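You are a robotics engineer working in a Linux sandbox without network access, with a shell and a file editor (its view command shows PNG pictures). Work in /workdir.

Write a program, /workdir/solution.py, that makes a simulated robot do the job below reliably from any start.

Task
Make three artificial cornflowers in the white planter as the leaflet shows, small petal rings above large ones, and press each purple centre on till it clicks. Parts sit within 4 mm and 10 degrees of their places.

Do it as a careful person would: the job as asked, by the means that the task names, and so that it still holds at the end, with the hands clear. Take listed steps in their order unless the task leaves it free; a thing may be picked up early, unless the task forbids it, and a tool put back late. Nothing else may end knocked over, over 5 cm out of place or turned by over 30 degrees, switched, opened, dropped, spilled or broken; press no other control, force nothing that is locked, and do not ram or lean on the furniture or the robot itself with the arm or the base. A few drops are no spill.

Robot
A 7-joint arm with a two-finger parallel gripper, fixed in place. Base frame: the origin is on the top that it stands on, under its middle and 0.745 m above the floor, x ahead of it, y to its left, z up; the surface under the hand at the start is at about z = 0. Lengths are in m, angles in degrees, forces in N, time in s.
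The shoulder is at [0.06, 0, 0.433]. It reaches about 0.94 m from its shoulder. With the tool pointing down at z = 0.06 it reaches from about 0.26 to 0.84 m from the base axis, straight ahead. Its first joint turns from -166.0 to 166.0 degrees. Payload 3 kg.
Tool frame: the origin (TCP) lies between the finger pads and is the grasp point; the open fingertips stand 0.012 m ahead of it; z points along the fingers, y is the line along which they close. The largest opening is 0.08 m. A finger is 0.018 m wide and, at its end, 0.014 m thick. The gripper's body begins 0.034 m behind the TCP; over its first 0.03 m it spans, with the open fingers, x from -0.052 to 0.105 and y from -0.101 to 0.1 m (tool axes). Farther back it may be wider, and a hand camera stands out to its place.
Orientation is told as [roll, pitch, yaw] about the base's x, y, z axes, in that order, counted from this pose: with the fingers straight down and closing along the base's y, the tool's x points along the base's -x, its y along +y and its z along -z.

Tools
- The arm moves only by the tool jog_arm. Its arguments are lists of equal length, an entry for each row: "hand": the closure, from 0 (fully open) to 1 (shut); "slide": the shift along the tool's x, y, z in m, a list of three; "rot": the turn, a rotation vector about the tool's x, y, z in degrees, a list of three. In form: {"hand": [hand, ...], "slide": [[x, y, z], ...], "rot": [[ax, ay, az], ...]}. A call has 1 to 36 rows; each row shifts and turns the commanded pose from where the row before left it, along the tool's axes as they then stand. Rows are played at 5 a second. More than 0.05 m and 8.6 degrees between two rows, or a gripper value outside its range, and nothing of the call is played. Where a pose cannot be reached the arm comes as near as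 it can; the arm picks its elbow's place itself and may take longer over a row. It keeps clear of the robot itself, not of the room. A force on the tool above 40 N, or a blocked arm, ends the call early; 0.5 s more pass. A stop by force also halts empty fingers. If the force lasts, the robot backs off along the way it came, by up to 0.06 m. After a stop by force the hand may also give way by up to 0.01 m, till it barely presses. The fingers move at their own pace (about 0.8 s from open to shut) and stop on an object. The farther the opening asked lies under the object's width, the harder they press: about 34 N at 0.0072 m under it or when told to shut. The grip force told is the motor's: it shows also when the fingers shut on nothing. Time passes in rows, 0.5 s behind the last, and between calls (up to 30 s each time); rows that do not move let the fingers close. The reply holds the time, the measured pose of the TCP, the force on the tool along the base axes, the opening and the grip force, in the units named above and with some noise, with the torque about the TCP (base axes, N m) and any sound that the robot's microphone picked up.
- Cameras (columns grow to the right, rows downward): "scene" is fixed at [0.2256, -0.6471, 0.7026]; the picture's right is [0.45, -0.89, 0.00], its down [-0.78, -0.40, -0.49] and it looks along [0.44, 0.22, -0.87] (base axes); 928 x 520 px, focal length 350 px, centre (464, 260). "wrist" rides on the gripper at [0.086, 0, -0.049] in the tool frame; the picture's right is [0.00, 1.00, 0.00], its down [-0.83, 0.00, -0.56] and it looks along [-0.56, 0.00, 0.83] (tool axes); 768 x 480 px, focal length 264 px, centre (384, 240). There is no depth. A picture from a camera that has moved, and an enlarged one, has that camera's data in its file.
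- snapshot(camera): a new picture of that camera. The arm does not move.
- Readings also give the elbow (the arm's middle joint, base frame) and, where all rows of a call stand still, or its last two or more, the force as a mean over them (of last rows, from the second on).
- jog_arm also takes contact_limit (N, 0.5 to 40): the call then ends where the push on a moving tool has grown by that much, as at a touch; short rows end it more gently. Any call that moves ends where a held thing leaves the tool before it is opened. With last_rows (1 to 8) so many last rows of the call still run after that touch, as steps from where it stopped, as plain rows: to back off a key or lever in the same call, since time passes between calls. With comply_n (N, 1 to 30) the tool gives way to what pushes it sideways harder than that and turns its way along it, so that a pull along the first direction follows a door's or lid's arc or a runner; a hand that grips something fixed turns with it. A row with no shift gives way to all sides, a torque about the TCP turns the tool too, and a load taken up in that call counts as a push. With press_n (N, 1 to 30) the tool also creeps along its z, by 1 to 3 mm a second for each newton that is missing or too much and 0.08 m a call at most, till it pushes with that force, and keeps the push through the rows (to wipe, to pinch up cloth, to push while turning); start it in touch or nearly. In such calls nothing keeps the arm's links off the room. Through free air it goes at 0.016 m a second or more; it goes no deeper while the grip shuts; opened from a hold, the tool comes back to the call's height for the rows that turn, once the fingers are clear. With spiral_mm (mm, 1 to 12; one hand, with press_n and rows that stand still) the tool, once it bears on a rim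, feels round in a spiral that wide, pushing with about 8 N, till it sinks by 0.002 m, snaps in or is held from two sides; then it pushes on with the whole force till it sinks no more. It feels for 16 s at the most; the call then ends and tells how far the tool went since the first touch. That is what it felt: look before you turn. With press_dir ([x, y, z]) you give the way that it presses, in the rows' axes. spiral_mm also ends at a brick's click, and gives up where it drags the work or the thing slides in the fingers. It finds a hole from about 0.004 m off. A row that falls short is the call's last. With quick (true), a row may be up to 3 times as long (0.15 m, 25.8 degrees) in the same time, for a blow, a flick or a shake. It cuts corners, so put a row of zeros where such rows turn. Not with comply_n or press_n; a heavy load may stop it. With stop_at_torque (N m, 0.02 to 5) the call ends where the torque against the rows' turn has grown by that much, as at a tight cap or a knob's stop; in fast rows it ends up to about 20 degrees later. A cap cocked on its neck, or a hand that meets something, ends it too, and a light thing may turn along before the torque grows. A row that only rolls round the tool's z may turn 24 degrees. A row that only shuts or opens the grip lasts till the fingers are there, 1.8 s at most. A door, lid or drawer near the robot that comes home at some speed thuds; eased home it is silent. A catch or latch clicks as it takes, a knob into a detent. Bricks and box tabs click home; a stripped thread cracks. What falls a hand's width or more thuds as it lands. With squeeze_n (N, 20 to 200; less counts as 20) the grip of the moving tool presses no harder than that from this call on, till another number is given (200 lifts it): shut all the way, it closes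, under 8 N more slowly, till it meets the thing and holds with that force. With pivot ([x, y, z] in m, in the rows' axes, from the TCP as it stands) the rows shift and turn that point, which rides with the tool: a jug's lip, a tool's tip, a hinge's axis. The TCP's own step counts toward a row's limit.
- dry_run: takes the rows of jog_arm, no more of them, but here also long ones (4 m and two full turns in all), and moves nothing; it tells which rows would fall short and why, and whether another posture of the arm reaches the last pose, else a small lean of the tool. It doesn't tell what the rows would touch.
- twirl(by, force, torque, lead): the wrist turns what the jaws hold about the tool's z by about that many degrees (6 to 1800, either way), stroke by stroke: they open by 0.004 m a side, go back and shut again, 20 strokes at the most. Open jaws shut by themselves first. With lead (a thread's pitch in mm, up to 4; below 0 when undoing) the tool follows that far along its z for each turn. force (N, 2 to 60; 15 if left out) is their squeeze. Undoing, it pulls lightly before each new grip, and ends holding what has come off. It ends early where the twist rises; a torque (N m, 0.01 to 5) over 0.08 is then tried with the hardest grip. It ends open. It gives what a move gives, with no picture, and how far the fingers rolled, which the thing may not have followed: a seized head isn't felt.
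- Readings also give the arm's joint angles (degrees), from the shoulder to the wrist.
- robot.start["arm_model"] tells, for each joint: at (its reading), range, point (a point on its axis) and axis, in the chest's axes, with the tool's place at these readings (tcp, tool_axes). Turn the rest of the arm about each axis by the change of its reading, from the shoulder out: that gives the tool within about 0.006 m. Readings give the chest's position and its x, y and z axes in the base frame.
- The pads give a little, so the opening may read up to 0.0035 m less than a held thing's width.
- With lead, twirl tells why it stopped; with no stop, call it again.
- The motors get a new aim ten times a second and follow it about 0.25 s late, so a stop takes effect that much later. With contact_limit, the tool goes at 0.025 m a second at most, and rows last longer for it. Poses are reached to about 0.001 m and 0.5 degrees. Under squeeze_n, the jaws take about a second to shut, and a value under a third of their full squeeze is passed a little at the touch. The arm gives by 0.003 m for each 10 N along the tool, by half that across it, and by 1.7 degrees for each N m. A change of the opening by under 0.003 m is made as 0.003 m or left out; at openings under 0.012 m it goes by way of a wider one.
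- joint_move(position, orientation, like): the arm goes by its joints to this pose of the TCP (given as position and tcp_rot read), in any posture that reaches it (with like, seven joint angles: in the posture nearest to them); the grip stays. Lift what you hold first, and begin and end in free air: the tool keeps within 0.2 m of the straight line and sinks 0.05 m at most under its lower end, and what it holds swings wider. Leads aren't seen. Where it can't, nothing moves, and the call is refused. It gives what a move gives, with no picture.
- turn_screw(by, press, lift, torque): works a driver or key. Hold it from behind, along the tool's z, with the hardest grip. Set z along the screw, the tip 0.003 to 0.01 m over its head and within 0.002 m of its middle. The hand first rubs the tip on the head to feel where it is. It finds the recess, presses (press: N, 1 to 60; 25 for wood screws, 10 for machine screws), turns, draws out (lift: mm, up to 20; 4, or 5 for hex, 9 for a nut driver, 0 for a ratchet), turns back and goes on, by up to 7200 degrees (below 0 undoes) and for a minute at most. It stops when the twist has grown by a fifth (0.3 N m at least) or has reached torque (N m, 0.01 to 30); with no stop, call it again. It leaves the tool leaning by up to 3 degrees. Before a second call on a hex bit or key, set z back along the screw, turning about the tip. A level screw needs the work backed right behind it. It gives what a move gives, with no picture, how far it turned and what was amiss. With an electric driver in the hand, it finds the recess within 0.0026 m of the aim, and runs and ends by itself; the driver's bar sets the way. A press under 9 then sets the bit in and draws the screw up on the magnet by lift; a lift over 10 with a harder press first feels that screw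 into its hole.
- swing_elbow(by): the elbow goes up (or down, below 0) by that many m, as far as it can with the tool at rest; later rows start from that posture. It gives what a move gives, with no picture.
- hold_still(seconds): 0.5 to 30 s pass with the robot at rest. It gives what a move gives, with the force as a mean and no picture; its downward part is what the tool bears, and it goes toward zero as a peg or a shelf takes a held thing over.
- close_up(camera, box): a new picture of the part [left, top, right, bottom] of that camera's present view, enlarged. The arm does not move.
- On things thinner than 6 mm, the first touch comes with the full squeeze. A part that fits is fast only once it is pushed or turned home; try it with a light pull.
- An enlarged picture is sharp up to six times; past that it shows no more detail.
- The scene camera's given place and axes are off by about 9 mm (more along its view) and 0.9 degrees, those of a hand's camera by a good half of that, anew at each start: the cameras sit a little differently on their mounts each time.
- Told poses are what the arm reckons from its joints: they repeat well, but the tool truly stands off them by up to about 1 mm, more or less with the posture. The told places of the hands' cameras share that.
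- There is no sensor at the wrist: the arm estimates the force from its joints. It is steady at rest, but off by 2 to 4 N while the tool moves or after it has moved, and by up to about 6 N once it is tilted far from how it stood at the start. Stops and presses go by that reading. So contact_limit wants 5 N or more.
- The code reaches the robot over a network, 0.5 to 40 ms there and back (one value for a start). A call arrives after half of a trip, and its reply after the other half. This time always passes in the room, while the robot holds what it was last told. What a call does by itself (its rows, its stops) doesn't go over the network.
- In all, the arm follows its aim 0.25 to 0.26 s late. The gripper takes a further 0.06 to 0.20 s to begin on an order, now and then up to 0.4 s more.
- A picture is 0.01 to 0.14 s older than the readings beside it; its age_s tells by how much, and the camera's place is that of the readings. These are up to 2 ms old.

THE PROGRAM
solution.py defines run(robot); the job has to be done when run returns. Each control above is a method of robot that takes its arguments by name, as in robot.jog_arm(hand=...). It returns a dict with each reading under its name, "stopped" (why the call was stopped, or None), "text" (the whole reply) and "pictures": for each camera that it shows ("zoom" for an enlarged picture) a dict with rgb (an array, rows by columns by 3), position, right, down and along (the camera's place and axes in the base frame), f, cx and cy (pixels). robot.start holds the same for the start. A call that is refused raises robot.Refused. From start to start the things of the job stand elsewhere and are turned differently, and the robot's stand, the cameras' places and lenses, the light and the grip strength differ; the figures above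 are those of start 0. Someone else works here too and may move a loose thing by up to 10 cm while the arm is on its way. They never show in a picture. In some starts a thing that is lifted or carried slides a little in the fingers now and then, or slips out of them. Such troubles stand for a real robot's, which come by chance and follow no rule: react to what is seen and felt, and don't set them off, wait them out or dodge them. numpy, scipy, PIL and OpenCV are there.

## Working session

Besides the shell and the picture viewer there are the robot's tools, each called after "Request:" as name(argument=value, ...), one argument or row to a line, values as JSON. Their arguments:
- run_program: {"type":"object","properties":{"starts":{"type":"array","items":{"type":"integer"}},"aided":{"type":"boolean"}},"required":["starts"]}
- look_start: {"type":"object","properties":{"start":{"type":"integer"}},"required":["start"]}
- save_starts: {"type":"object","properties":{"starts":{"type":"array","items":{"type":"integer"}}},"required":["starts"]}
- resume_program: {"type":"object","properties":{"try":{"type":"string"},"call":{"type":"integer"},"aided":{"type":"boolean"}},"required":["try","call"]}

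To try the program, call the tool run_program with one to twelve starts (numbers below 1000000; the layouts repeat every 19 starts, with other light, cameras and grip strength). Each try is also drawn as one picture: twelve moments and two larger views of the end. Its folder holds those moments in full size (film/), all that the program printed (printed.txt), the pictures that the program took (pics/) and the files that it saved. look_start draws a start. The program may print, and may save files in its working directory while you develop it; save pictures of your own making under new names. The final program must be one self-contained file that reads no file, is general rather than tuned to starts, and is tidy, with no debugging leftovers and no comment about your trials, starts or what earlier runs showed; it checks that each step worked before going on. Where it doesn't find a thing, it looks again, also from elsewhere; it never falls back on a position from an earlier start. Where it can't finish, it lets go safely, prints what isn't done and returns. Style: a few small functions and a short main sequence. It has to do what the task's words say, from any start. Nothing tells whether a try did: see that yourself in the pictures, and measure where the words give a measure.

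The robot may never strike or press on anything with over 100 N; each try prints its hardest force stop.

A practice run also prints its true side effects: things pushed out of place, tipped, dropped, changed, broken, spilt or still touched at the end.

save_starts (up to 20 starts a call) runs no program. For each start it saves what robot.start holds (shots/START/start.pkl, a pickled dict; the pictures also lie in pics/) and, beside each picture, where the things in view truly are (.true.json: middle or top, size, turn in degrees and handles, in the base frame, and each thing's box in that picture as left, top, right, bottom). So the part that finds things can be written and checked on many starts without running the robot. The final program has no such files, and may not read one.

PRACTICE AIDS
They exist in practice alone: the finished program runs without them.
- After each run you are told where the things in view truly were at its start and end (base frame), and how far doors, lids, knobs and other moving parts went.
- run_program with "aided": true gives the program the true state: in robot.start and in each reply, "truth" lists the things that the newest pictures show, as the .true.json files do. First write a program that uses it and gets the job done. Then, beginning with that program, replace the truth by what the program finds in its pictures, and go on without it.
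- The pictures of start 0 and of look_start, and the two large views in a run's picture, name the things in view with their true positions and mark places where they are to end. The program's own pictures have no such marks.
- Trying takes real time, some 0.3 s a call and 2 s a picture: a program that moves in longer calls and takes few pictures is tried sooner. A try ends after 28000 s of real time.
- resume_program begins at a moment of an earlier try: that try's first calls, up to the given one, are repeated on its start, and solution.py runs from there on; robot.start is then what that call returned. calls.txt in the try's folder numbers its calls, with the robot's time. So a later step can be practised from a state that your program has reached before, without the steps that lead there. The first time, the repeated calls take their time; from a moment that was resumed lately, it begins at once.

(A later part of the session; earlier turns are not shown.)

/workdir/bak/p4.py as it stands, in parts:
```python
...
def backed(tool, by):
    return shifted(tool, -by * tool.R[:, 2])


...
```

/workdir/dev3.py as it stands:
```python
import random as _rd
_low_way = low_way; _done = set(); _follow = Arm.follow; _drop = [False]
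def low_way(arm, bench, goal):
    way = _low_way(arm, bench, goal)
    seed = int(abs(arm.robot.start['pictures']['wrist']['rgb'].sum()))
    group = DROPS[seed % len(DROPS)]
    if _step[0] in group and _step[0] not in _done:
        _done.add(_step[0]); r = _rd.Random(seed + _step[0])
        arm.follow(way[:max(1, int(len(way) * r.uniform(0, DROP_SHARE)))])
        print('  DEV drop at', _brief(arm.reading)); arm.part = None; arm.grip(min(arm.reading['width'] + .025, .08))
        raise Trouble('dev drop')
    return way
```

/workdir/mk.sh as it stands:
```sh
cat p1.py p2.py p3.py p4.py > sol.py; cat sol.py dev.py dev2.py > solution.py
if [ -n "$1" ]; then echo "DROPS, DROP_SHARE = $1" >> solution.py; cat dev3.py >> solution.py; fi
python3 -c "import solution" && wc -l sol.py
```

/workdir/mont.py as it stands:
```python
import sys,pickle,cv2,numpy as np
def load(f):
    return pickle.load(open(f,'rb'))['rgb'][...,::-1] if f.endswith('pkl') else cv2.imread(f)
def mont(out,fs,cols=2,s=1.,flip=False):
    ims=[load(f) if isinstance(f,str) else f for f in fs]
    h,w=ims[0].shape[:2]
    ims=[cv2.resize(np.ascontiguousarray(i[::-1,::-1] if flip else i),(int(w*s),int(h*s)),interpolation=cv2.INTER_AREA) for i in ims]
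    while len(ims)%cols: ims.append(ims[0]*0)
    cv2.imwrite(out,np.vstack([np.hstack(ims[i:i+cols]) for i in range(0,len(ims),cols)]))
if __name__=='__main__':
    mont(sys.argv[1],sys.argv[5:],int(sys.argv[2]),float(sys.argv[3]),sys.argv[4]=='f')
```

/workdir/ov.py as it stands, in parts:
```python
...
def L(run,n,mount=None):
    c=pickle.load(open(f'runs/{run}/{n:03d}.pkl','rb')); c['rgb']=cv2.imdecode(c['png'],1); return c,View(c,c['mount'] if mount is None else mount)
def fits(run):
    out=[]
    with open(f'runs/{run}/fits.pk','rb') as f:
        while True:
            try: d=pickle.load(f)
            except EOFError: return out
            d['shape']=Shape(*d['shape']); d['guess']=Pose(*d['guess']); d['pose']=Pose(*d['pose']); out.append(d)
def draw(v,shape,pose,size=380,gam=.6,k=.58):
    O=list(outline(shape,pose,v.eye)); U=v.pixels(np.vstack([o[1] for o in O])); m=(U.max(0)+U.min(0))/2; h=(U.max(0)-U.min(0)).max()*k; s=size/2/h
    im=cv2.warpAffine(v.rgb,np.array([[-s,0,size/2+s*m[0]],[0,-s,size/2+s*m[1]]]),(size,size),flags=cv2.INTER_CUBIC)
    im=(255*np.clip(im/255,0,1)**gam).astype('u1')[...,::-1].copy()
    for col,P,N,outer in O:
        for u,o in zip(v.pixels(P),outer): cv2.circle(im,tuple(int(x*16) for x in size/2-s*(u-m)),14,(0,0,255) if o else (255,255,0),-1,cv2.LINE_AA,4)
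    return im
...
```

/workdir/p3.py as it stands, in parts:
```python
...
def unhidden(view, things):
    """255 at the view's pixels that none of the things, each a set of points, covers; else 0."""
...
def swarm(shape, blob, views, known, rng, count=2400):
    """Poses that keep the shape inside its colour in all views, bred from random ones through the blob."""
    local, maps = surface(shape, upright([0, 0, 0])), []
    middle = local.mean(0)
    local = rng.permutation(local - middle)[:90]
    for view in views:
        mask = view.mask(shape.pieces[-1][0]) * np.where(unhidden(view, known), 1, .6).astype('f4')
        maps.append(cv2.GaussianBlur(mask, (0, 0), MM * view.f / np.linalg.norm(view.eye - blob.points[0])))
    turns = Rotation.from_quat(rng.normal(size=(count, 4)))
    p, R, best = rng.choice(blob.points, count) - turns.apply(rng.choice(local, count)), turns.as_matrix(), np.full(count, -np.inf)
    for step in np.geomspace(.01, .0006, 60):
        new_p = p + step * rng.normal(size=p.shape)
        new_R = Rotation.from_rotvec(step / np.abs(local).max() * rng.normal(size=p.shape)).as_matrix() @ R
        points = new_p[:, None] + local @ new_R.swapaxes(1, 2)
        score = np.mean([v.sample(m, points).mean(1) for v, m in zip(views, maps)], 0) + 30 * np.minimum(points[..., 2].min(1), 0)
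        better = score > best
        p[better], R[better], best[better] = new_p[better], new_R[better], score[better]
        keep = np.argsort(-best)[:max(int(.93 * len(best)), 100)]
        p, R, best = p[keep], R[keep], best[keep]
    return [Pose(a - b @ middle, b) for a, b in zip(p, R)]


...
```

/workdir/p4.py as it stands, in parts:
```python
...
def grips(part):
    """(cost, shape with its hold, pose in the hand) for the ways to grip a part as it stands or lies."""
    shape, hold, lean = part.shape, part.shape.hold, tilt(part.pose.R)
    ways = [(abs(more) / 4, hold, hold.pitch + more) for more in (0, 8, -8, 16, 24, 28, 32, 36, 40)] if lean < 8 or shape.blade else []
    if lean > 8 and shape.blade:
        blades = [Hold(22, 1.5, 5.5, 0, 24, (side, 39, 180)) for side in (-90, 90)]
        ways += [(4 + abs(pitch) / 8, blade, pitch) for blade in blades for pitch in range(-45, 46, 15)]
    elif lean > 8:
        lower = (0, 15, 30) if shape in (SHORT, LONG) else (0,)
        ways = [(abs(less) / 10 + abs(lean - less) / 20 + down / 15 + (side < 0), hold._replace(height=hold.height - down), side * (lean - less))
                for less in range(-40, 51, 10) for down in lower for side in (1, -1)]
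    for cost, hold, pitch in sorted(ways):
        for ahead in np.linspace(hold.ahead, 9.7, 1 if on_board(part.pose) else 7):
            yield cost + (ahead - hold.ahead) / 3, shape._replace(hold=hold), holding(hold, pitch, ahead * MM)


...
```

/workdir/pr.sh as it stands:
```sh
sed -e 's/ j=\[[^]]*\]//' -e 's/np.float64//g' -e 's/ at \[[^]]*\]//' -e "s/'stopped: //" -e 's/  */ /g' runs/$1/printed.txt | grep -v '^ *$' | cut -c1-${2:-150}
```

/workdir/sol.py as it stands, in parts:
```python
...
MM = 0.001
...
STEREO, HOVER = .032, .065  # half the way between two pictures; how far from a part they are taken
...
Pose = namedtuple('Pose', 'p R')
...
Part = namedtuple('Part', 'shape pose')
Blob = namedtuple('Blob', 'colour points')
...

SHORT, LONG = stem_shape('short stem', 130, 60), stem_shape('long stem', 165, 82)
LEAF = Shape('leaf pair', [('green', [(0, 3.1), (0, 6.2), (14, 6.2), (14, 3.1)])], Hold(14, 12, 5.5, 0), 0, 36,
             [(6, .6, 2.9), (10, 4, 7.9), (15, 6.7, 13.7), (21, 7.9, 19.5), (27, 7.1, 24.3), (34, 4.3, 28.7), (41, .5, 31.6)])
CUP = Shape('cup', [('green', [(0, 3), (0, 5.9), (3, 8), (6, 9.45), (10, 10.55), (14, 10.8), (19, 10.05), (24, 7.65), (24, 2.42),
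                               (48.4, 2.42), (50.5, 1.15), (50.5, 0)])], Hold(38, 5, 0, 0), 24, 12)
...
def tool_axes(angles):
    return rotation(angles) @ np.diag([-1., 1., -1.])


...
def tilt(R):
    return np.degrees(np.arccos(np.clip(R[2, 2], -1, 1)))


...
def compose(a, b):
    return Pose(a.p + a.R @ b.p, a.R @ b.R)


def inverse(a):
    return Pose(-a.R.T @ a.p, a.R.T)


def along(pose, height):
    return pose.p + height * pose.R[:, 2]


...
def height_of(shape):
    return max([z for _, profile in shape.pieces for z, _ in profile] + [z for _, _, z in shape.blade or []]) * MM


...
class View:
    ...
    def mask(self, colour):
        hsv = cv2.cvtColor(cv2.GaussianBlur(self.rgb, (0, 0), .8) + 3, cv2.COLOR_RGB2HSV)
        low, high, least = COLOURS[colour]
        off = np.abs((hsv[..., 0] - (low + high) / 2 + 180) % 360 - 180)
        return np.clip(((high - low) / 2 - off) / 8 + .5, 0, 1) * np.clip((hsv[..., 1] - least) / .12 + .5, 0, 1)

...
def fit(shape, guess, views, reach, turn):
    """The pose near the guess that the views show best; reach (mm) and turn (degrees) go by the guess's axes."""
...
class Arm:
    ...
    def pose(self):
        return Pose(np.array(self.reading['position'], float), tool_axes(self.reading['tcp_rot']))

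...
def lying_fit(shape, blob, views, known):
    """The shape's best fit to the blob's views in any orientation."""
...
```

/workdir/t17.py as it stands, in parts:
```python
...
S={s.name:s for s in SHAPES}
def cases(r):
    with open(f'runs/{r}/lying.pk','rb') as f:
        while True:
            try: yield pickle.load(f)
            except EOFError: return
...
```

```bash
cd /workdir; echo 25; bash pr.sh 017_start25 210 | grep -n -E '^ !|Adding|Checking|==' | tail -22 | head -16; bash pr.sh 017_start25 200| grep -A12 '== 2 centre'; echo 34; bash pr.sh 017_start34 190 | grep -A32 '== 2 leaf' | grep -v planter
```

```text
25
114:== 2 pink bud ring t=918.7
123:== 0 small blue ring t=984.3
132:== 1 small yellow ring t=1052.0
141:== 0 centre t=1117.8
150: ! t=1195.9 p=[0.3306, -0.3383, 0.2102] r=[-0.2, -0.2, 0.0] w=0.0008 ['stopped in row 7: F']
151: ! t=1202.1 p=[0.3303, -0.3388, 0.2099] r=[-0.5, -0.4, 0.0] w=0.0008 ['stopped in row 10: F']
152: ! t=1207.2 p=[0.3307, -0.3395, 0.2089] r=[-0.2, -0.4, 0.0] w=0.0008 ['heard: snap', 'stopped in row 14: F']
153:== 1 centre t=1208.3
162: ! t=1285.9 p=[0.4175, -0.3094, 0.2451] r=[-0.3, -0.3, 0.1] w=0.0005 ['stopped in row 8: F']
163: ! t=1292.4 p=[0.4177, -0.3093, 0.244] r=[-0.4, -0.2, 0.1] w=0.0005 ['heard: snap', 'stopped in row 11: F']
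164:== 2 centre t=1293.5
166: ! t=1325.5 p=[0.7733, -0.4321, 0.048] r=[-0.1, 29.1, 150.4] w=0.0 ['heard: thud', 'stopped in row 6: the held thing left the tool']
167:Adding the centre to flower 3: the centre slipped out of the fingers.
168: ! t=1326.8 p=[0.7733, -0.4321, 0.048] r=[-0.1, 29.1, 150.4] w=0.02 ['heard: thud, thud']
172:Adding the centre to flower 3: no centre is to be seen.
176:Adding the centre to flower 3: no centre is to be seen.
== 2 centre t=1293.5
 fit centre [199, 200] d=[-0. -0.9 1.4] tilt=0.9 s=0.67 c=0.72
 ! t=1325.5 p=[0.7733, -0.4321, 0.048] r=[-0.1, 29.1, 150.4] w=0.0 ['heard: thud', 'stopped in row 6: the held thing left the tool']
Adding the centre to flower 3: the centre slipped out of the fingers.
 ! t=1326.8 p=[0.7733, -0.4321, 0.048] r=[-0.1, 29.1, 150.4] w=0.02 ['heard: thud, thud']
 planter [[0.3303, -0.3382, 0.0541], [0.4174, -0.3083, 0.0541], [0.5046, -0.2783, 0.0541]] [-0.001 -0.0035 -0.0005 -0.0052 0.0075 -0.004 ]
 fit centre [203, 204] d=[ 0.1 -2.9 -8.3] tilt=0.7 s=0.33 c=-0.00
 survey 14s 0 missing ['centre'] []
Adding the centre to flower 3: no centre is to be seen.
 planter [[0.3303, -0.3382, 0.0541], [0.4174, -0.3083, 0.0541], [0.5046, -0.2783, 0.0541]] [-0.001 -0.0035 -0.0005 -0.0052 0.0075 -0.004 ]
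 fit centre [225, 226] d=[ 1.6 -6.4 -3.2] tilt=0.5 s=0.32 c=-0.00
 survey 16s 0 missing ['centre'] []
Adding the centre to flower 3: no centre is to be seen.
34
== 2 leaf pair t=428.0
 fit leaf pair [72, 73] d=[-0.5 -0.3 0. ] tilt=0.1 s=0.83 c=0.72
 got 1s t=455.5 p=[0.0794, -0.3103, 0.0565] r=[-0.3, 8.1, 7.9] w=0.0117 
 ! t=457.5 p=[0.1539, -0.3191, 0.0666] r=[-11.8, 8.2, -23.6] w=0.0008 ['stopped in row 7: the held thing left the tool']
Adding the leaf pair to flower 3: the leaf pair slipped out of the fingers.
 fit leaf pair [76, 77] d=[-1.9 5. 0.8] tilt=0.5 s=0.32 c=0.08
 lying 7s leaf pair 167 [96, 97, 98] mid=[ 0.1124 -0.3434 0.0146] tilt=85 s=0.77 true [([0.113, -0.343, 0.015], 86), ([0.333, -0.344, 0.096], 0), ([0.426, -0.354, 0.118], 0)]
 survey 22s 12 missing [] [('leaf pair', [0.122, -0.331, 0.013])]
 grab [ 0.119 -0.338 0.019] [ 0. 0. -1.] 0.03
 set down t=587.0 p=[0.3826, -0.5058, 0.0445] r=[-0.1, 15.3, -60.0] w=0.0679 
Adding the leaf pair to flower 3: the leaf pair lay awkwardly and had to be moved.
 fit leaf pair [101, 102] d=[ 0.6 0.9 -1.8] tilt=1.4 s=0.31 c=0.12
 lying 13s leaf pair 107 [121, 122, 123, 124, 125, 126] mid=[ 0.3921 -0.4898 0.0064] tilt=86 s=0.72 true [([0.393, -0.489, 0.007], 86), ([0.333, -0.344, 0.096], 0), ([0.426, -0.354, 0.118], 
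 survey 27s 12 missing [] [('leaf pair', [0.402, -0.477, 0.005])]
 fit leaf pair [127, 128] d=[-0.3 -0.3 -0.8] tilt=85.5 s=0.75 c=0.60
Adding the leaf pair to flower 3: the leaf pair is not gripped well.
 fit leaf pair [131, 132] d=[-2.6 2.8 1.4] tilt=0.9 s=0.30 c=0.07
 lying 12s leaf pair 104 [151, 152, 153, 154, 155, 156] mid=[ 0.3883 -0.4908 0.0066] tilt=85 s=0.74 true [([0.389, -0.49, 0.007], 86), ([0.333, -0.344, 0.096], 0), ([0.426, -0.354, 0.118], 0
 survey 27s 12 missing [] [('leaf pair', [0.398, -0.478, 0.005])]
 fit leaf pair [157, 158] d=[-0.2 -0.2 -0.7] tilt=85.4 s=0.75 c=0.60
Adding the leaf pair to flower 3: the leaf pair is not gripped well.
 fit leaf pair [161, 162] d=[-1.3 5.9 4.5] tilt=0.6 s=0.33 c=0.08
 lying 12s leaf pair 101 [181, 182, 183, 184, 185, 186] mid=[ 0.3858 -0.4911 0.0061] tilt=86 s=0.72 true [([0.387, -0.491, 0.007], 86), ([0.333, -0.344, 0.096], 0), ([0.426, -0.354, 0.118], 
 survey 28s 12 missing [] [('leaf pair', [0.395, -0.479, 0.005])]
 fit leaf pair [187, 188] d=[ 0.1 0.3 -0.3] tilt=85.4 s=0.74 c=0.60
Adding the leaf pair to flower 3: the leaf pair is not gripped well.
 fit leaf pair [191, 192] d=[-2.1 4. 0.8] tilt=1.0 s=0.31 c=0.06
 lying 11s leaf pair 101 [211, 212, 213, 214, 215, 216] mid=[ 0.3854 -0.4909 0.0063] tilt=86 s=0.73 true [([0.386, -0.49, 0.007], 86), ([0.333, -0.344, 0.096], 0), ([0.426, -0.354, 0.118], 0
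```

```bash
cd /workdir; echo 31; bash pr.sh 017_start31 200 | grep -A28 '== 2 cup' | grep -v planter; for s in 23 26 27; do echo $s;  bash pr.sh 017_start$s 200 | grep -E 'Adding|push|^ !' | grep -v -E 'F\x27|snap' | head -9; done
```

```text
31
== 2 cup t=644.7
 fit cup [107, 108] d=[ 0.5 -0.3 -0.2] tilt=0.1 s=0.78 c=0.54
 got 1s t=674.2 p=[0.0529, -0.4255, 0.0756] r=[-0.2, -0.5, -42.1] w=0.005 
 ! t=678.5 p=[0.2297, -0.3828, 0.1508] r=[-0.4, 0.1, -29.2] w=0.0 ['stopped in row 16: the held thing left the tool']
Adding the cup to flower 3: the cup slipped out of the fingers.
 fit cup [111, 112] d=[ 3.9 -9.8 -4.5] tilt=0.9 s=0.21 c=0.16
 lying 13s cup 476 [131, 132, 133, 134, 135] mid=[ 0.2272 -0.3502 0.0302] tilt=38 s=0.37 true [([0.227, -0.345, 0.017], 97), ([0.425, -0.345, 0.197], 0), ([0.34, -0.379, 0.162], 0)]
 survey 30s 9 missing [] [('cup', [0.221, -0.364, 0.01])]
 fit cup [136, 137] d=[ 0.2 0.7 -0.6] tilt=38.1 s=0.43 c=0.27
Adding the cup to flower 3: the cup is not gripped well.
 fit cup [140, 141] d=[ 3.8 -9.6 -6.3] tilt=0.8 s=0.21 c=0.16
 lying 14s cup 470 [160, 161, 162, 163, 164] mid=[ 0.2323 -0.3528 0.0299] tilt=38 s=0.37 true [([0.232, -0.348, 0.017], 98), ([0.425, -0.345, 0.197], 0), ([0.34, -0.379, 0.162], 0)]
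 survey 30s 9 missing [] [('cup', [0.225, -0.366, 0.01])]
 fit cup [165, 166] d=[-0.4 0.5 -1.3] tilt=37.3 s=0.45 c=0.31
Adding the cup to flower 3: the cup is not gripped well.
 fit cup [169, 170] d=[ 3.8 -9.7 -5.6] tilt=0.6 s=0.22 c=0.15
 lying 12s cup 474 [189, 190, 191, 192, 193] mid=[ 0.2265 -0.3527 0.0302] tilt=38 s=0.37 true [([0.226, -0.348, 0.017], 97), ([0.425, -0.345, 0.197], 0), ([0.34, -0.379, 0.162], 0)]
 survey 27s 8 missing ['cup'] []
Adding the cup to flower 3: no cup is to be seen.
 fit cup [196, 197] d=[ 4.1 -10.1 -3.7] tilt=0.8 s=0.23 c=0.16
 lying 14s cup 474 [216, 217, 218, 219, 220] mid=[ 0.2268 -0.3532 0.0312] tilt=39 s=0.37 true [([0.226, -0.348, 0.017], 97), ([0.425, -0.345, 0.197], 0), ([0.34, -0.379, 0.162], 0)]
 survey 30s 9 missing [] [('cup', [0.221, -0.368, 0.012])]
 fit cup [221, 222] d=[-0.6 0.4 -0.9] tilt=38.6 s=0.42 c=0.29
Adding the cup to flower 3: the cup is not gripped well.
23
 ! t=143.6 p=[0.4198, -0.3035, 0.158] r=[-0.2, -35.0, 142.1] w=0.0055 ['stopped in row 27: F']
 ! t=217.4 p=[0.5085, -0.2902, 0.123] r=[-0.1, -36.3, 141.9] w=0.0053 ['stopped in row 27: F']
 ! t=288.9 p=[0.3276, -0.3131, 0.1229] r=[0.4, -36.0, 81.6] w=0.0055 ['stopped in row 27: F']
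Adding the leaf pair to flower 2: the leaf pair is not in its place.
 ! t=1127.0 p=[0.3266, -0.3133, 0.2098] r=[-0.3, -0.2, 0.0] w=0.0 ['stopped in row 8: F']
 ! t=1131.7 p=[0.327, -0.3137, 0.2097] r=[-0.3, -0.1, 0.0] w=0.0 ['stopped in row 10: F']
 ! t=1218.0 p=[0.418, -0.3015, 0.2449] r=[-0.3, -0.4, 0.0] w=0.0 ['stopped in row 10: F']
 ! t=1224.6 p=[0.4176, -0.3017, 0.2449] r=[-0.3, -0.4, 0.0] w=0.0 ['stopped in row 11: F']
 ! t=1316.4 p=[0.5101, -0.2904, 0.2099] r=[0.0, 0.1, 44.7] w=0.0 ['stopped in row 11: F']
26
 ! t=210.5 p=[0.5252, -0.3271, 0.1229] r=[-0.3, -35.6, 149.1] w=0.0053 ['stopped in row 27: F']
Adding the leaf pair to flower 3: the leaf pair is not in its place.
 ! t=1108.6 p=[0.3423, -0.3248, 0.2099] r=[-0.3, -0.2, 0.1] w=0.0 ['stopped in row 6: F']
 ! t=1114.6 p=[0.3416, -0.3243, 0.2099] r=[0.1, 0.2, 0.1] w=0.0 ['stopped in row 9: F']
 ! t=1121.0 p=[0.3422, -0.3249, 0.2098] r=[-0.1, 0.0, 0.1] w=0.0 ['stopped in row 11: F']
 ! t=1206.9 p=[0.4336, -0.3251, 0.2448] r=[0.0, -0.3, -0.3] w=0.0 ['stopped in row 8: F']
 ! t=1297.9 p=[0.5289, -0.3281, 0.2101] r=[0.1, -0.3, 29.9] w=0.0 ['stopped in row 9: F']
 ! t=1304.5 p=[0.5292, -0.3285, 0.21] r=[-0.3, -0.1, 29.9] w=0.0 ['stopped in row 12: F']
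 push 1 -32 -> -15 [ 0.455 -0.352 0.126] [ 0.28 0.96 -0. ]
27
 ! t=141.0 p=[0.4085, -0.3293, 0.1573] r=[0.0, -35.4, 137.9] w=0.0053 ['stopped in row 27: F']
 ! t=214.7 p=[0.5002, -0.3257, 0.1227] r=[0.4, -35.2, 137.4] w=0.0053 ['stopped in row 27: F']
 ! t=286.8 p=[0.3156, -0.3359, 0.1265] r=[0.3, -35.8, 77.4] w=0.0053 ['stopped in row 25: F']
 ! t=1104.9 p=[0.3159, -0.3351, 0.2098] r=[-0.2, 0.1, -15.2] w=0.0 ['stopped in row 8: F']
 ! t=1184.3 p=[0.4084, -0.3307, 0.2447] r=[0.0, -0.1, -0.1] w=0.0 ['stopped in row 8: F']
 ! t=1190.8 p=[0.4087, -0.3299, 0.2449] r=[-0.4, -0.4, -0.1] w=0.0 ['stopped in row 11: F']
 ! t=1281.3 p=[0.5006, -0.3268, 0.2099] r=[-0.3, -0.2, 29.6] w=0.0 ['stopped in row 10: F']
 ! t=1286.5 p=[0.5003, -0.3268, 0.2096] r=[-0.1, -0.1, 29.6] w=0.0 ['stopped in row 13: F']
 push 0 40 -> 25 [ 0.296 -0.365 0.107] [-0.21 0.94 -0.26]grep: warning: stray \ before x
grep: warning: stray \ before x
grep: warning: stray \ before x
```

```bash
cd /workdir; head -c 600 runs/017_start25/calls.txt; awk '{ if ($0 ~ /13[12][0-9]\.[0-9]/) print }' runs/017_start25/calls.txt | cut -c1-260 | tail -14; bash pr.sh 015_start25 200| grep -A8 '== 2 centre'; ls runs/017_start25/film; bash pr.sh 015_start27 200 | grep -B3 -A3 'left the' | head -12
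```

```text
1 1.2 s jog_arm
2 3.6 s joint_move
3 4.6 s hold_still
4 4.7 s close_up
5 7.2 s joint_move
6 8.2 s hold_still
7 8.3 s close_up
8 11.7 s joint_move
9 12.7 s hold_still
10 12.7 s close_up
11 16.0 s joint_move
12 17.0 s hold_still
13 17.0 s close_up
14 20.1 s joint_move
15 21.2 s hold_still
16 21.2 s close_up
17 22.7 s joint_move
18 23.7 s hold_still
19 23.8 s close_up
20 25.6 s joint_move
21 26.6 s hold_still
22 26.6 s close_up
23 28.7 s joint_move
24 29.8 s hold_still
25 29.8 s close_up
26 31.3 s jog_arm
27 36.3 s joint_move
28 37.3 s hold_still
29 37.4 s close_up
30 37.4 s close_up
31 39.4 s jo910 1310.8 s jog_arm
911 1310.8 s close_up
912 1312.6 s jog_arm
913 1312.6 s close_up
914 1315.4 s jog_arm
915 1316.3 s jog_arm
916 1317.2 s jog_arm
917 1318.1 s jog_arm
918 1320.5 s jog_arm
919 1322.1 s jog_arm
920 1323.8 s jog_arm
921 1325.5 s jog_arm
922 1326.8 s jog_arm
923 1329.5 s jog_arm
== 2 centre t=1089.4
 fit centre [171, 172] d=[0.1 0.3 1.5] tilt=0.6 s=0.68 c=0.70
 got 1s t=1120.5 p=[0.7728, -0.4325, 0.0574] r=[-0.3, 24.7, 152.1] w=0.0135 
 ! t=1124.9 p=[0.7188, -0.396, 0.2737] r=[-0.4, 24.6, 107.5] w=0.0 ['heard: thud', the held thing left the tool']
Again: the centre slipped out of the fingers.
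 ! t=1126.2 p=[0.7181, -0.3969, 0.2729] r=[-0.4, 24.4, 107.4] w=0.0321 ['heard: thud']
 planter [[0.3304, -0.3391, 0.0535], [0.4175, -0.3089, 0.0535], [0.5048, -0.2786, 0.0535]] [-0.0005 -0.0034 -0.0011 -0.0043 0.0059 -0.0077]
 survey 7s [] [('yellow', 332, [0.872, -0.227, 0.092])]
 fit centre [193, 194] d=[-0. -3. -8.] tilt=0.8 s=0.33 c=-0.00
00_0s.png
01_51s.png
02_117s.png
03_165s.png
04_261s.png
05_411s.png
06_633s.png
07_824s.png
08_1016s.png
09_1193s.png
10_1471s.png
11_1739s.png
```

```bash
cd /workdir; cat > solution.py <<'E'
import numpy as np, cv2
from scipy.spatial.transform import Rotation
def run(robot):
    r=robot.start; print(r['text'])
    R=Rotation.from_euler('xyz',r['tcp_rot'],degrees=True).as_matrix()@np.diag([-1.,1,-1])
    def look(n):
        z=robot.close_up(camera='wrist',box=[284,240,484,365]); cv2.imwrite(f'z{n}.png',z['pictures']['zoom']['rgb'][...,::-1])
        print(z['time_s'],z['position'],z['width'],z['grip_force'],z['force'],[(t['centre'],t['tilt']) for t in z['truth'] if 'centre' in t['name']])
    look(0)
    for n in range(1,12):
        r=robot.jog_arm(hand=[1.]*2,slide=[(R.T@[0,0,.00375]).tolist()]*2,rot=[[0,0,0]]*2,contact_limit=10)
        print([l for l in r['text'].split('\n') if 'heard' in l or 'stopped' in l]); look(n)
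E
```

```text
(no output)
```

Request:
resume_program(
  try="017_start25",
  call=920,
  aided=true,
)

```text
start 25: the program crashed; ended at 1324 s after 1 calls; force stops 1, the hardest at 40 N; side effects: fl heart2 is still touched; picture: runs/018_start25/film.png
truly, at the start (base frame, m): flower planter middle [0.417, -0.308, 0.029], turned 19.0 degrees; short flower stem middle [0.135, -0.23, 0.073], turned 0.0 degrees; leaf pair middle [0.079, -0.299, 0.024], turned 8.0 degrees; flower cup middle [0.059, -0.419, 0.033], turned 0.0 degrees; large blue petal ring middle [0.763, -0.249, 0.015], turned -1.0 degrees; small blue petal ring middle [0.625, -0.336, 0.016], turned -1.0 degrees; long flower stem middle [0.208, -0.233, 0.091], turned 0.0 degrees; leaf pair middle [0.191, -0.3, 0.024], turned -6.0 degrees; flower cup middle [0.134, -0.42, 0.033], turned 0.0 degrees; large yellow petal ring middle [0.653, -0.248, 0.015], turned -1.0 degrees; small yellow petal ring middle [0.777, -0.337, 0.016], turned -1.0 degrees; short flower stem middle [0.06, -0.229, 0.073], turned 0.0 degrees; leaf pair middle [0.134, -0.355, 0.024], turned 3.0 degrees; flower cup middle [0.209, -0.42, 0.033], turned 0.0 degrees; pink bud ring middle [0.701, -0.357, 0.02], turned -1.0 degrees; flower centre middle [0.625, -0.431, 0.017], turned -1.0 degrees
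truly, at the end (base frame, m): flower planter middle [0.417, -0.308, 0.029], turned 19.0 degrees; short flower stem middle [0.504, -0.277, 0.085], turned 34.0 degrees; leaf pair middle [0.504, -0.277, 0.096], turned 54.0 degrees; flower cup middle [0.504, -0.277, 0.162], turned 31.0 degrees; large blue petal ring middle [0.329, -0.336, 0.168], turned -92.0 degrees; small blue petal ring middle [0.328, -0.335, 0.177], turned -134.0 degrees; long flower stem middle [0.417, -0.307, 0.103], turned 4.0 degrees; leaf pair middle [0.329, -0.337, 0.096], turned 27.0 degrees; flower cup middle [0.417, -0.307, 0.197], turned 36.0 degrees; large yellow petal ring middle [0.417, -0.307, 0.203], turned -60.0 degrees; small yellow petal ring middle [0.417, -0.306, 0.213], turned -26.0 degrees; short flower stem middle [0.33, -0.337, 0.085], turned 10.0 degrees; leaf pair middle [0.417, -0.308, 0.118], turned 19.0 degrees; flower cup middle [0.329, -0.336, 0.162], turned 22.0 degrees; pink bud ring middle [0.504, -0.277, 0.173], turned -29.0 degrees; flower centre middle [0.328, -0.334, 0.188], turned -16.0 degrees
time_s: 1323.8
position: [0.7734, -0.4322, 0.0268]
tcp_rot: [-0.1, 29.1, 150.4]
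force: [-0.1, 1.4, 0.0]
mean force: [0.14, 1.55, -0.09]
torque: [-0.03, 0.1, -0.17]
width: 0.0132
grip_force: 19.5
joint angles: [-32.9, 87.0, 2.9, 46.1, -3.1, 17.9, -181.2]
elbow: [0.3309, -0.1702, 0.367]
joints allow a turn about the tool's z of: [320.0, -40.0]
chest position: [-0.0, -0.0001, 0.4329]
chest axes: [[1.0, 0.0, 0.0], [0.0, 1.0, 0.0], [0.0, 0.0, 1.0]]
stops so far: 1, the hardest at 40 N
Traceback (most recent call last):
  File "solution.py", line 9, in run
    look(0)
    ~~~~^^^
  File "solution.py", line 8, in look
    print(z['time_s'],z['position'],z['width'],z['grip_force'],z['force'],[(t['centre'],t['tilt']) for t in z['truth'] if 'centre' in t['name']])
          ~^^^^^^^^^^
KeyError: 'time_s'
```

```bash
cd /workdir; sed -i "s/print(z\['time_s'\],z\['position'\],z\['width'\],z\['grip_force'\],z\['force'\],/print(r['time_s'],r['position'],r['width'],r['grip_force'],r['force'],/" solution.py; bash pr.sh 017_start25 250 | grep -B4 -A3 '40 N\|force' | head -20;  bash pr.sh 017_start25 250 | grep '^ !' | grep -v "F'\]" | head
```

```text
 put 2s t=623.4 p=[0.4181, -0.3071, 0.251] r=[-0.1, 0.9, 3.8] w=0.017 
 fit cup [101, 102] d=[-0.4 0.2 0.2] tilt=0.1 s=0.78 c=0.60
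== 2 cup t=628.2
 fit cup [103, 104] d=[ 0.6 1.5 -0. ] tilt=0.1 s=0.81 c=0.63
 ! t=657.6 p=[0.0592, -0.4188, 0.0722] r=[0.3, 0.4, -52.1] w=0.0046 ['stopped in row 8: the force on the tool passed its limit at 40 N (the readings are from after the stop)']
Adding the cup to flower 3: the cup does not come off.
Adding the cup to flower 3: the cup slipped out of the fingers.
 planter [[0.3303, -0.3382, 0.0541], [0.4174, -0.3083, 0.0541], [0.5046, -0.2783, 0.0541]] [-0.001 -0.0035 -0.0005 -0.0052 0.0075 -0.004 ]
 ! t=657.6 p=[0.0592, -0.4188, 0.0722] r=[0.3, 0.4, -52.1] w=0.0046 ['stopped in row 8: the force on the tool passed its limit at 40 N (the readings are from after the stop)']
 ! t=1325.5 p=[0.7733, -0.4321, 0.048] r=[-0.1, 29.1, 150.4] w=0.0 ['heard: thud', 'stopped in row 6: the held thing left the tool']
 ! t=1326.8 p=[0.7733, -0.4321, 0.048] r=[-0.1, 29.1, 150.4] w=0.02 ['heard: thud, thud']
```

Request:
resume_program(
  try="017_start25",
  call=920,
  aided=true,
)

```text
start 25: the program ran to its end; ended at 1335 s after 23 calls; force stops 0; side effects: fl heart2 is still touched; picture: runs/019_start25/film.png
truly, at the start (base frame, m): flower planter middle [0.417, -0.308, 0.029], turned 19.0 degrees; short flower stem middle [0.135, -0.23, 0.073], turned 0.0 degrees; leaf pair middle [0.079, -0.299, 0.024], turned 8.0 degrees; flower cup middle [0.059, -0.419, 0.033], turned 0.0 degrees; large blue petal ring middle [0.763, -0.249, 0.015], turned -1.0 degrees; small blue petal ring middle [0.625, -0.336, 0.016], turned -1.0 degrees; long flower stem middle [0.208, -0.233, 0.091], turned 0.0 degrees; leaf pair middle [0.191, -0.3, 0.024], turned -6.0 degrees; flower cup middle [0.134, -0.42, 0.033], turned 0.0 degrees; large yellow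 petal ring middle [0.653, -0.248, 0.015], turned -1.0 degrees; small yellow petal ring middle [0.777, -0.337, 0.016], turned -1.0 degrees; short flower stem middle [0.06, -0.229, 0.073], turned 0.0 degrees; leaf pair middle [0.134, -0.355, 0.024], turned 3.0 degrees; flower cup middle [0.209, -0.42, 0.033], turned 0.0 degrees; pink bud ring middle [0.701, -0.357, 0.02], turned -1.0 degrees; flower centre middle [0.625, -0.431, 0.017], turned -1.0 degrees
truly, at the end (base frame, m): flower planter middle [0.417, -0.308, 0.029], turned 19.0 degrees; short flower stem middle [0.504, -0.277, 0.085], turned 34.0 degrees; leaf pair middle [0.504, -0.277, 0.096], turned 54.0 degrees; flower cup middle [0.504, -0.277, 0.162], turned 31.0 degrees; large blue petal ring middle [0.329, -0.336, 0.168], turned -92.0 degrees; small blue petal ring middle [0.328, -0.335, 0.177], turned -134.0 degrees; long flower stem middle [0.417, -0.307, 0.103], turned 4.0 degrees; leaf pair middle [0.329, -0.337, 0.096], turned 27.0 degrees; flower cup middle [0.417, -0.307, 0.197], turned 36.0 degrees; large yellow petal ring middle [0.417, -0.307, 0.203], turned -60.0 degrees; small yellow petal ring middle [0.417, -0.306, 0.213], turned -26.0 degrees; short flower stem middle [0.33, -0.337, 0.085], turned 10.0 degrees; leaf pair middle [0.417, -0.308, 0.118], turned 19.0 degrees; flower cup middle [0.329, -0.336, 0.162], turned 22.0 degrees; pink bud ring middle [0.504, -0.277, 0.173], turned -29.0 degrees; flower centre middle [0.328, -0.334, 0.188], turned -16.0 degrees
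time_s: 1323.8
position: [0.7734, -0.4322, 0.0268]
tcp_rot: [-0.1, 29.1, 150.4]
force: [-0.1, 1.4, 0.0]
mean force: [0.14, 1.55, -0.09]
torque: [-0.03, 0.1, -0.17]
width: 0.0132
grip_force: 19.5
joint angles: [-32.9, 87.0, 2.9, 46.1, -3.1, 17.9, -181.2]
elbow: [0.3309, -0.1702, 0.367]
joints allow a turn about the tool's z of: [320.0, -40.0]
chest position: [-0.0, -0.0001, 0.4329]
chest axes: [[1.0, 0.0, 0.0], [0.0, 1.0, 0.0], [0.0, 0.0, 1.0]]
stops so far: 1, the hardest at 40 N
1323.8 [0.7734, -0.4322, 0.0268] 0.0132 19.5 [-0.1, 1.4, 0.0] [([0.328, -0.334, 0.188], 4)]
[]
1324.8 [0.7733, -0.4321, 0.0341] 0.0132 20.7 [0.3, 1.9, -2.2] [([0.328, -0.334, 0.188], 4)]
[]
1325.8 [0.7735, -0.4321, 0.0418] 0.0132 20.5 [0.3, 2.0, -2.1] [([0.328, -0.334, 0.188], 4)]
[]
1326.7 [0.7731, -0.4316, 0.0489] 0.0132 19.6 [-0.1, 1.6, 0.3] [([0.328, -0.334, 0.188], 4)]
[]
1327.7 [0.773, -0.4317, 0.0564] 0.0132 20.5 [-1.3, 1.2, -0.2] [([0.328, -0.334, 0.188], 4)]
[]
1328.7 [0.7732, -0.4322, 0.0651] 0.0132 19.9 [-0.5, -0.2, -1.9] [([0.328, -0.334, 0.188], 4)]
[]
1329.7 [0.773, -0.4321, 0.0718] 0.0132 20.4 [1.7, 1.4, -0.8] [([0.328, -0.334, 0.188], 4)]
[]
1330.6 [0.7729, -0.4319, 0.0791] 0.0132 20.2 [1.0, 1.8, -2.3] [([0.328, -0.334, 0.188], 4)]
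[]
1331.6 [0.7729, -0.4317, 0.087] 0.0132 20.6 [1.1, 1.6, -3.3] [([0.328, -0.334, 0.188], 4)]
[]
1332.6 [0.7731, -0.4316, 0.0947] 0.0132 20.5 [-0.9, 0.2, -1.2] [([0.328, -0.334, 0.188], 4)]
[]
1333.6 [0.7724, -0.4326, 0.1018] 0.0132 19.9 [-1.2, 0.5, -1.7] [([0.328, -0.334, 0.188], 4)]
[]
1334.5 [0.7725, -0.4321, 0.1096] 0.0132 20.4 [-0.1, 1.7, -0.5] [([0.328, -0.334, 0.188], 4)]
```

```bash
cd /workdir; bash mk.sh; cat ov.py; cat t17.py; grep -n 'not gripped' -B2 runs/017_start34/printed.txt | head -8 | cut -c1-200
```

```text
1168 sol.py
from sol import *
import glob,pickle
from mont import mont
def L(run,n,mount=None):
    c=pickle.load(open(f'runs/{run}/{n:03d}.pkl','rb')); c['rgb']=cv2.imdecode(c['png'],1); return c,View(c,c['mount'] if mount is None else mount)
def fits(run):
    out=[]
    with open(f'runs/{run}/fits.pk','rb') as f:
        while True:
            try: d=pickle.load(f)
            except EOFError: return out
            d['shape']=Shape(*d['shape']); d['guess']=Pose(*d['guess']); d['pose']=Pose(*d['pose']); out.append(d)
def draw(v,shape,pose,size=380,gam=.6,k=.58):
    O=list(outline(shape,pose,v.eye)); U=v.pixels(np.vstack([o[1] for o in O])); m=(U.max(0)+U.min(0))/2; h=(U.max(0)-U.min(0)).max()*k; s=size/2/h
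    im=cv2.warpAffine(v.rgb,np.array([[-s,0,size/2+s*m[0]],[0,-s,size/2+s*m[1]]]),(size,size),flags=cv2.INTER_CUBIC)
    im=(255*np.clip(im/255,0,1)**gam).astype('u1')[...,::-1].copy()
    for col,P,N,outer in O:
        for u,o in zip(v.pixels(P),outer): cv2.circle(im,tuple(int(x*16) for x in size/2-s*(u-m)),14,(0,0,255) if o else (255,255,0),-1,cv2.LINE_AA,4)
    return im
if __name__=='__main__':
    import sys
    run=sys.argv[1]; ims=[]; F=fits(run)
    for n in map(int,sys.argv[2:]):
        for d in F:
            if n in d['n']:
                im=draw(L(run,n)[1],d['shape'],d['pose'],320,k=.7); cv2.putText(im,f"{n} {d['score']:.2f}",(3,15),0,.5,(255,255,255)); ims.append(im)
    mont('v/a.png',ims,min(4,len(ims)))
from ov import *
import time,sys
S={s.name:s for s in SHAPES}
def cases(r):
    with open(f'runs/{r}/lying.pk','rb') as f:
        while True:
            try: yield pickle.load(f)
            except EOFError: return
if __name__=='__main__':
  ims=[]
  for a in sys.argv[1:]:
    r,idx=a.split(':'); C=list(cases(r))
    for d in [C[int(i)] for i in idx.split(',')]:
        V=[L(r,n)[1] for n in d['n']]; sh=S[d['shape']]; t0=time.time()
        f=lying_fit(sh,Blob(*d['blob']),V,[])
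        print(r,sh.name,along(f.pose,height_of(sh)/2).round(4),round(tilt(f.pose.R)),round(f.score,2),round(time.time()-t0))
        ims.append(draw(V[0],sh,f.pose,300,k=.7))
  mont('v/a.png',ims,min(4,len(ims)))
66-  survey 27s 12 missing [] [('leaf pair', [0.402, -0.477, 0.005])]
67-  fit leaf pair [127, 128] at [ 0.4019 -0.4765  0.0048] d=[-0.3 -0.3 -0.8] tilt=85.5 s=0.75 c=0.60
68:Adding the leaf pair to flower 3: the leaf pair is not gripped well.
--
72-  survey 27s 12 missing [] [('leaf pair', [0.398, -0.478, 0.005])]
73-  fit leaf pair [157, 158] at [ 0.3981 -0.4776  0.005 ] d=[-0.2 -0.2 -0.7] tilt=85.4 s=0.75 c=0.60
74:Adding the leaf pair to flower 3: the leaf pair is not gripped well.
--
```

```bash
cd /workdir; cat > t21.py <<'E'
from t17 import *
r='017_start31'; d=list(cases(r))[0]; V=[L(r,n)[1] for n in d['n']]; f=lying_fit(CUP,Blob(*d['blob']),V,[])
print(f.score, np.ptp(d['blob'][1],axis=0), np.median(d['blob'][1],0))
ims=[draw(v,CUP,f.pose,300,k=1.1) for v in V]
ims+=[cv2.resize(cv2.cvtColor((255*V[0].mask('green')).astype('u1'),8),(300,300))]
r='017_start34'; F=[x for x in fits(r) if 127 in x['n']][0]
ims+=[draw(L(r,n)[1],LEAF,F['pose'],300,k=.8) for n in F['n']]
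mont('v/a.png',ims,4)
E
python3 t21.py
```

```text
0.37125752367650194 [0.018 0.045 0.042] [ 0.227 -0.356  0.017]
```

View /workdir/v/a.png

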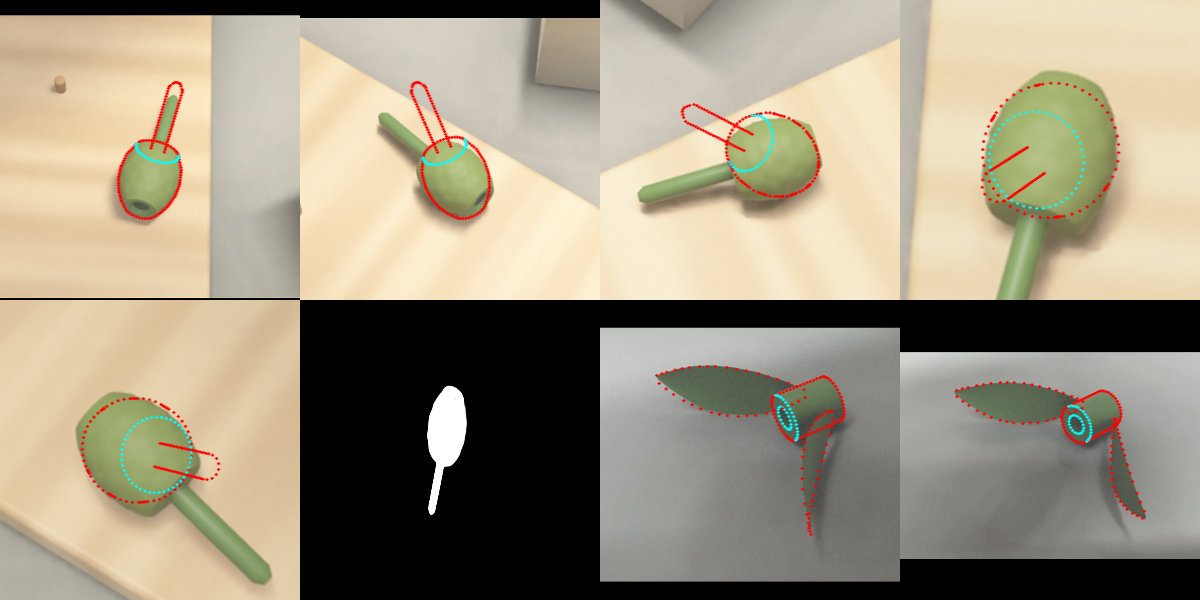

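```bash
cd /workdir; python3 - <<'E'
s=open('p3.py').read()
old=s[s.index("    for view in views:\n        mask = view.mask(shape.pieces[-1][0])"):s.index("    turns = Rotation.from_quat")]
new='''    for view in views:
        mask, scale = view.mask(shape.pieces[-1][0]), MM * view.f / np.linalg.norm(view.eye - blob.points[0])
        away = cv2.distanceTransform((mask < .5).astype('u1'), cv2.DIST_L2, 3) / scale
        maps.append((cv2.GaussianBlur(mask, (0, 0), scale) + 2 * np.exp(-away / 10)) / 3 * np.where(unhidden(view, known), 1, .6).astype('f4'))
'''
s=s.replace(old,new); open('p3.py','w').write(s)
E
bash mk.sh; cat > t22.py <<'E'
from t17 import *
import os
ims=[]
for r in sorted(glob.glob('runs/01[5-9]*/lying.pk')+glob.glob('runs/0[2-9]*/lying.pk')):
    r=r.split('/')[1]; seen=[]
    if len(sys.argv)>1 and not any(a in r for a in sys.argv[1:]): continue
    for i,d in enumerate(cases(r)):
        m=np.median(d['blob'][1],0)
        if any(n==d['shape'] and np.linalg.norm(m-p)<.012 for n,p in seen): continue
        seen.append((d['shape'],m)); C=[L(r,n) for n in d['n']]; V=[c[1] for c in C]; sh=S[d['shape']]; t0=time.time()
        key={'short stem':'short','long stem':'long'}.get(sh.name,sh.name.replace(' ring',''))
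        T=[t for c in C for t in c[0]['truth'] or [] if key in t['name']]
        f=lying_fit(sh,Blob(*d['blob']),V,[]); mid=along(f.pose,height_of(sh)/2)
        t=min(T,key=lambda t:np.linalg.norm(t['centre']-mid)) if T else None
        print(r,i,sh.name,len(V),'tilt',round(tilt(f.pose.R)),'s',round(f.score,2),'true',t and (t['tilt'],round(np.linalg.norm(t['centre']-mid)*1000)),round(time.time()-t0),flush=True)
E
timeout 570 python3 t22.py
```

```text
1169 sol.py
016_start37 0 pink bud ring 6 tilt 74 s 0.43 true (74, 2) 13
016_start40 0 long stem 6 tilt 90 s 0.71 true (90, 2) 14
016_start40 1 leaf pair 6 tilt 42 s 0.7 true (42, 1) 13
016_start40 2 leaf pair 6 tilt 41 s 0.74 true (41, 1) 13
016_start40 3 leaf pair 6 tilt 41 s 0.74 true (42, 1) 17
016_start40 4 leaf pair 6 tilt 70 s 0.27 true (41, 30) 15
016_start42 0 leaf pair 6 tilt 22 s 0.68 true (22, 2) 13
016_start42 1 leaf pair 6 tilt 22 s 0.71 true (22, 2) 13
016_start42 2 leaf pair 6 tilt 21 s 0.62 true (22, 2) 13
017_start31 0 cup 5 tilt 97 s 0.82 true (97, 1) 13
017_start34 0 leaf pair 3 tilt 85 s 0.77 true (86, 1) 6
017_start34 1 leaf pair 6 tilt 85 s 0.72 true (86, 1) 13
017_start34 5 leaf pair 6 tilt 85 s 0.72 true (86, 1) 13
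```

```bash
cd /workdir; python3 - <<'E'
from ov import *
r='017_start34'; n=max(int(f[-7:-4]) for f in glob.glob(f'runs/{r}/*.pkl')); c,v=L(r,n); print(n,c['w'],c['p'],c['e'],[ (t['centre'],t['tilt']) for t in c['truth'] if 'leaf' in t['name']])
a=cv2.resize(c['rgb'][...,::-1],(600,375)); c2=L(r,278)[0]; print(c2['p'],c2['e'],c2['w'])
cv2.imwrite('v/a.png',a)
E
```

```text
279 0.0031 [ 0.4206 -0.3795  0.3606] [-0.1, 11.9, 90.0] [([0.409, -0.359, 0.342], 73), ([0.333, -0.344, 0.096], 0), ([0.426, -0.354, 0.118], 0)]
[ 0.3702 -0.5338  0.08  ] [3.8, -13.0, 100.8] 0.0191
```

```bash
cd /workdir; sed -i 's/Hold(22, 1.5, 5.5, 0, 24/Hold(22, 3, 5.5, 0, 24/' p4.py; bash mk.sh; python3 - <<'E'
from ov import *
r='017_start34'; c,v=L(r,279); tool=Pose(np.array(c['p']),tool_axes(c['e']))
F=[x for x in fits(r) if 278 in x['n']][0]; c1,c2=L(r,277)[0],L(r,278)[0]
hov=Pose((np.array(c1['p'])+c2['p'])/2,tool_axes(c2['e'])); grasp=backed(hov,-HOVER)
got=compose(inverse(grasp),F['guess'])
best=min(((np.linalg.norm(h.p-got.p)+np.linalg.norm(h.R-got.R)*.02,i,sh,h) for i,(co,sh,h) in enumerate(grips(Part(LEAF,F['guess'])))),key=lambda x:x[:2]); print(best[0],best[2].hold)
g=compose(tool,best[3]); ims=[draw(v,LEAF,g,500,k=.8)]
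for reach,turn in (([4]*3,[4]*3),([6]*3,[16]*3)):
    f=fit(LEAF,g,[v],reach,turn); print(f.score,compose(inverse(g),f.pose).p.round(4),Rotation.from_matrix(g.R.T@f.pose.R).as_rotvec(degrees=True).round(1),along(f.pose,.0158).round(4),tilt(f.pose.R))
ims.append(draw(v,LEAF,f.pose,500,k=.8)); mont('v/a.png',ims,2)
E
```

```text
1169 sol.py
0.0011110046974080632 Hold(height=22, width=3, ahead=5.5, pitch=0, out=24, turn=(90, 39, 180))
0.050565101171928604 [-0.0009 -0.0002  0.0015] [-0.2 -0.9 -0.1] [ 0.4085 -0.3612  0.3421] 73.6336598275912
0.019167178427124825 [0.0001 0.0002 0.0006] [-0.1 -2.8 -0.5] [ 0.4094 -0.3609  0.3424] 74.51019556596208
```

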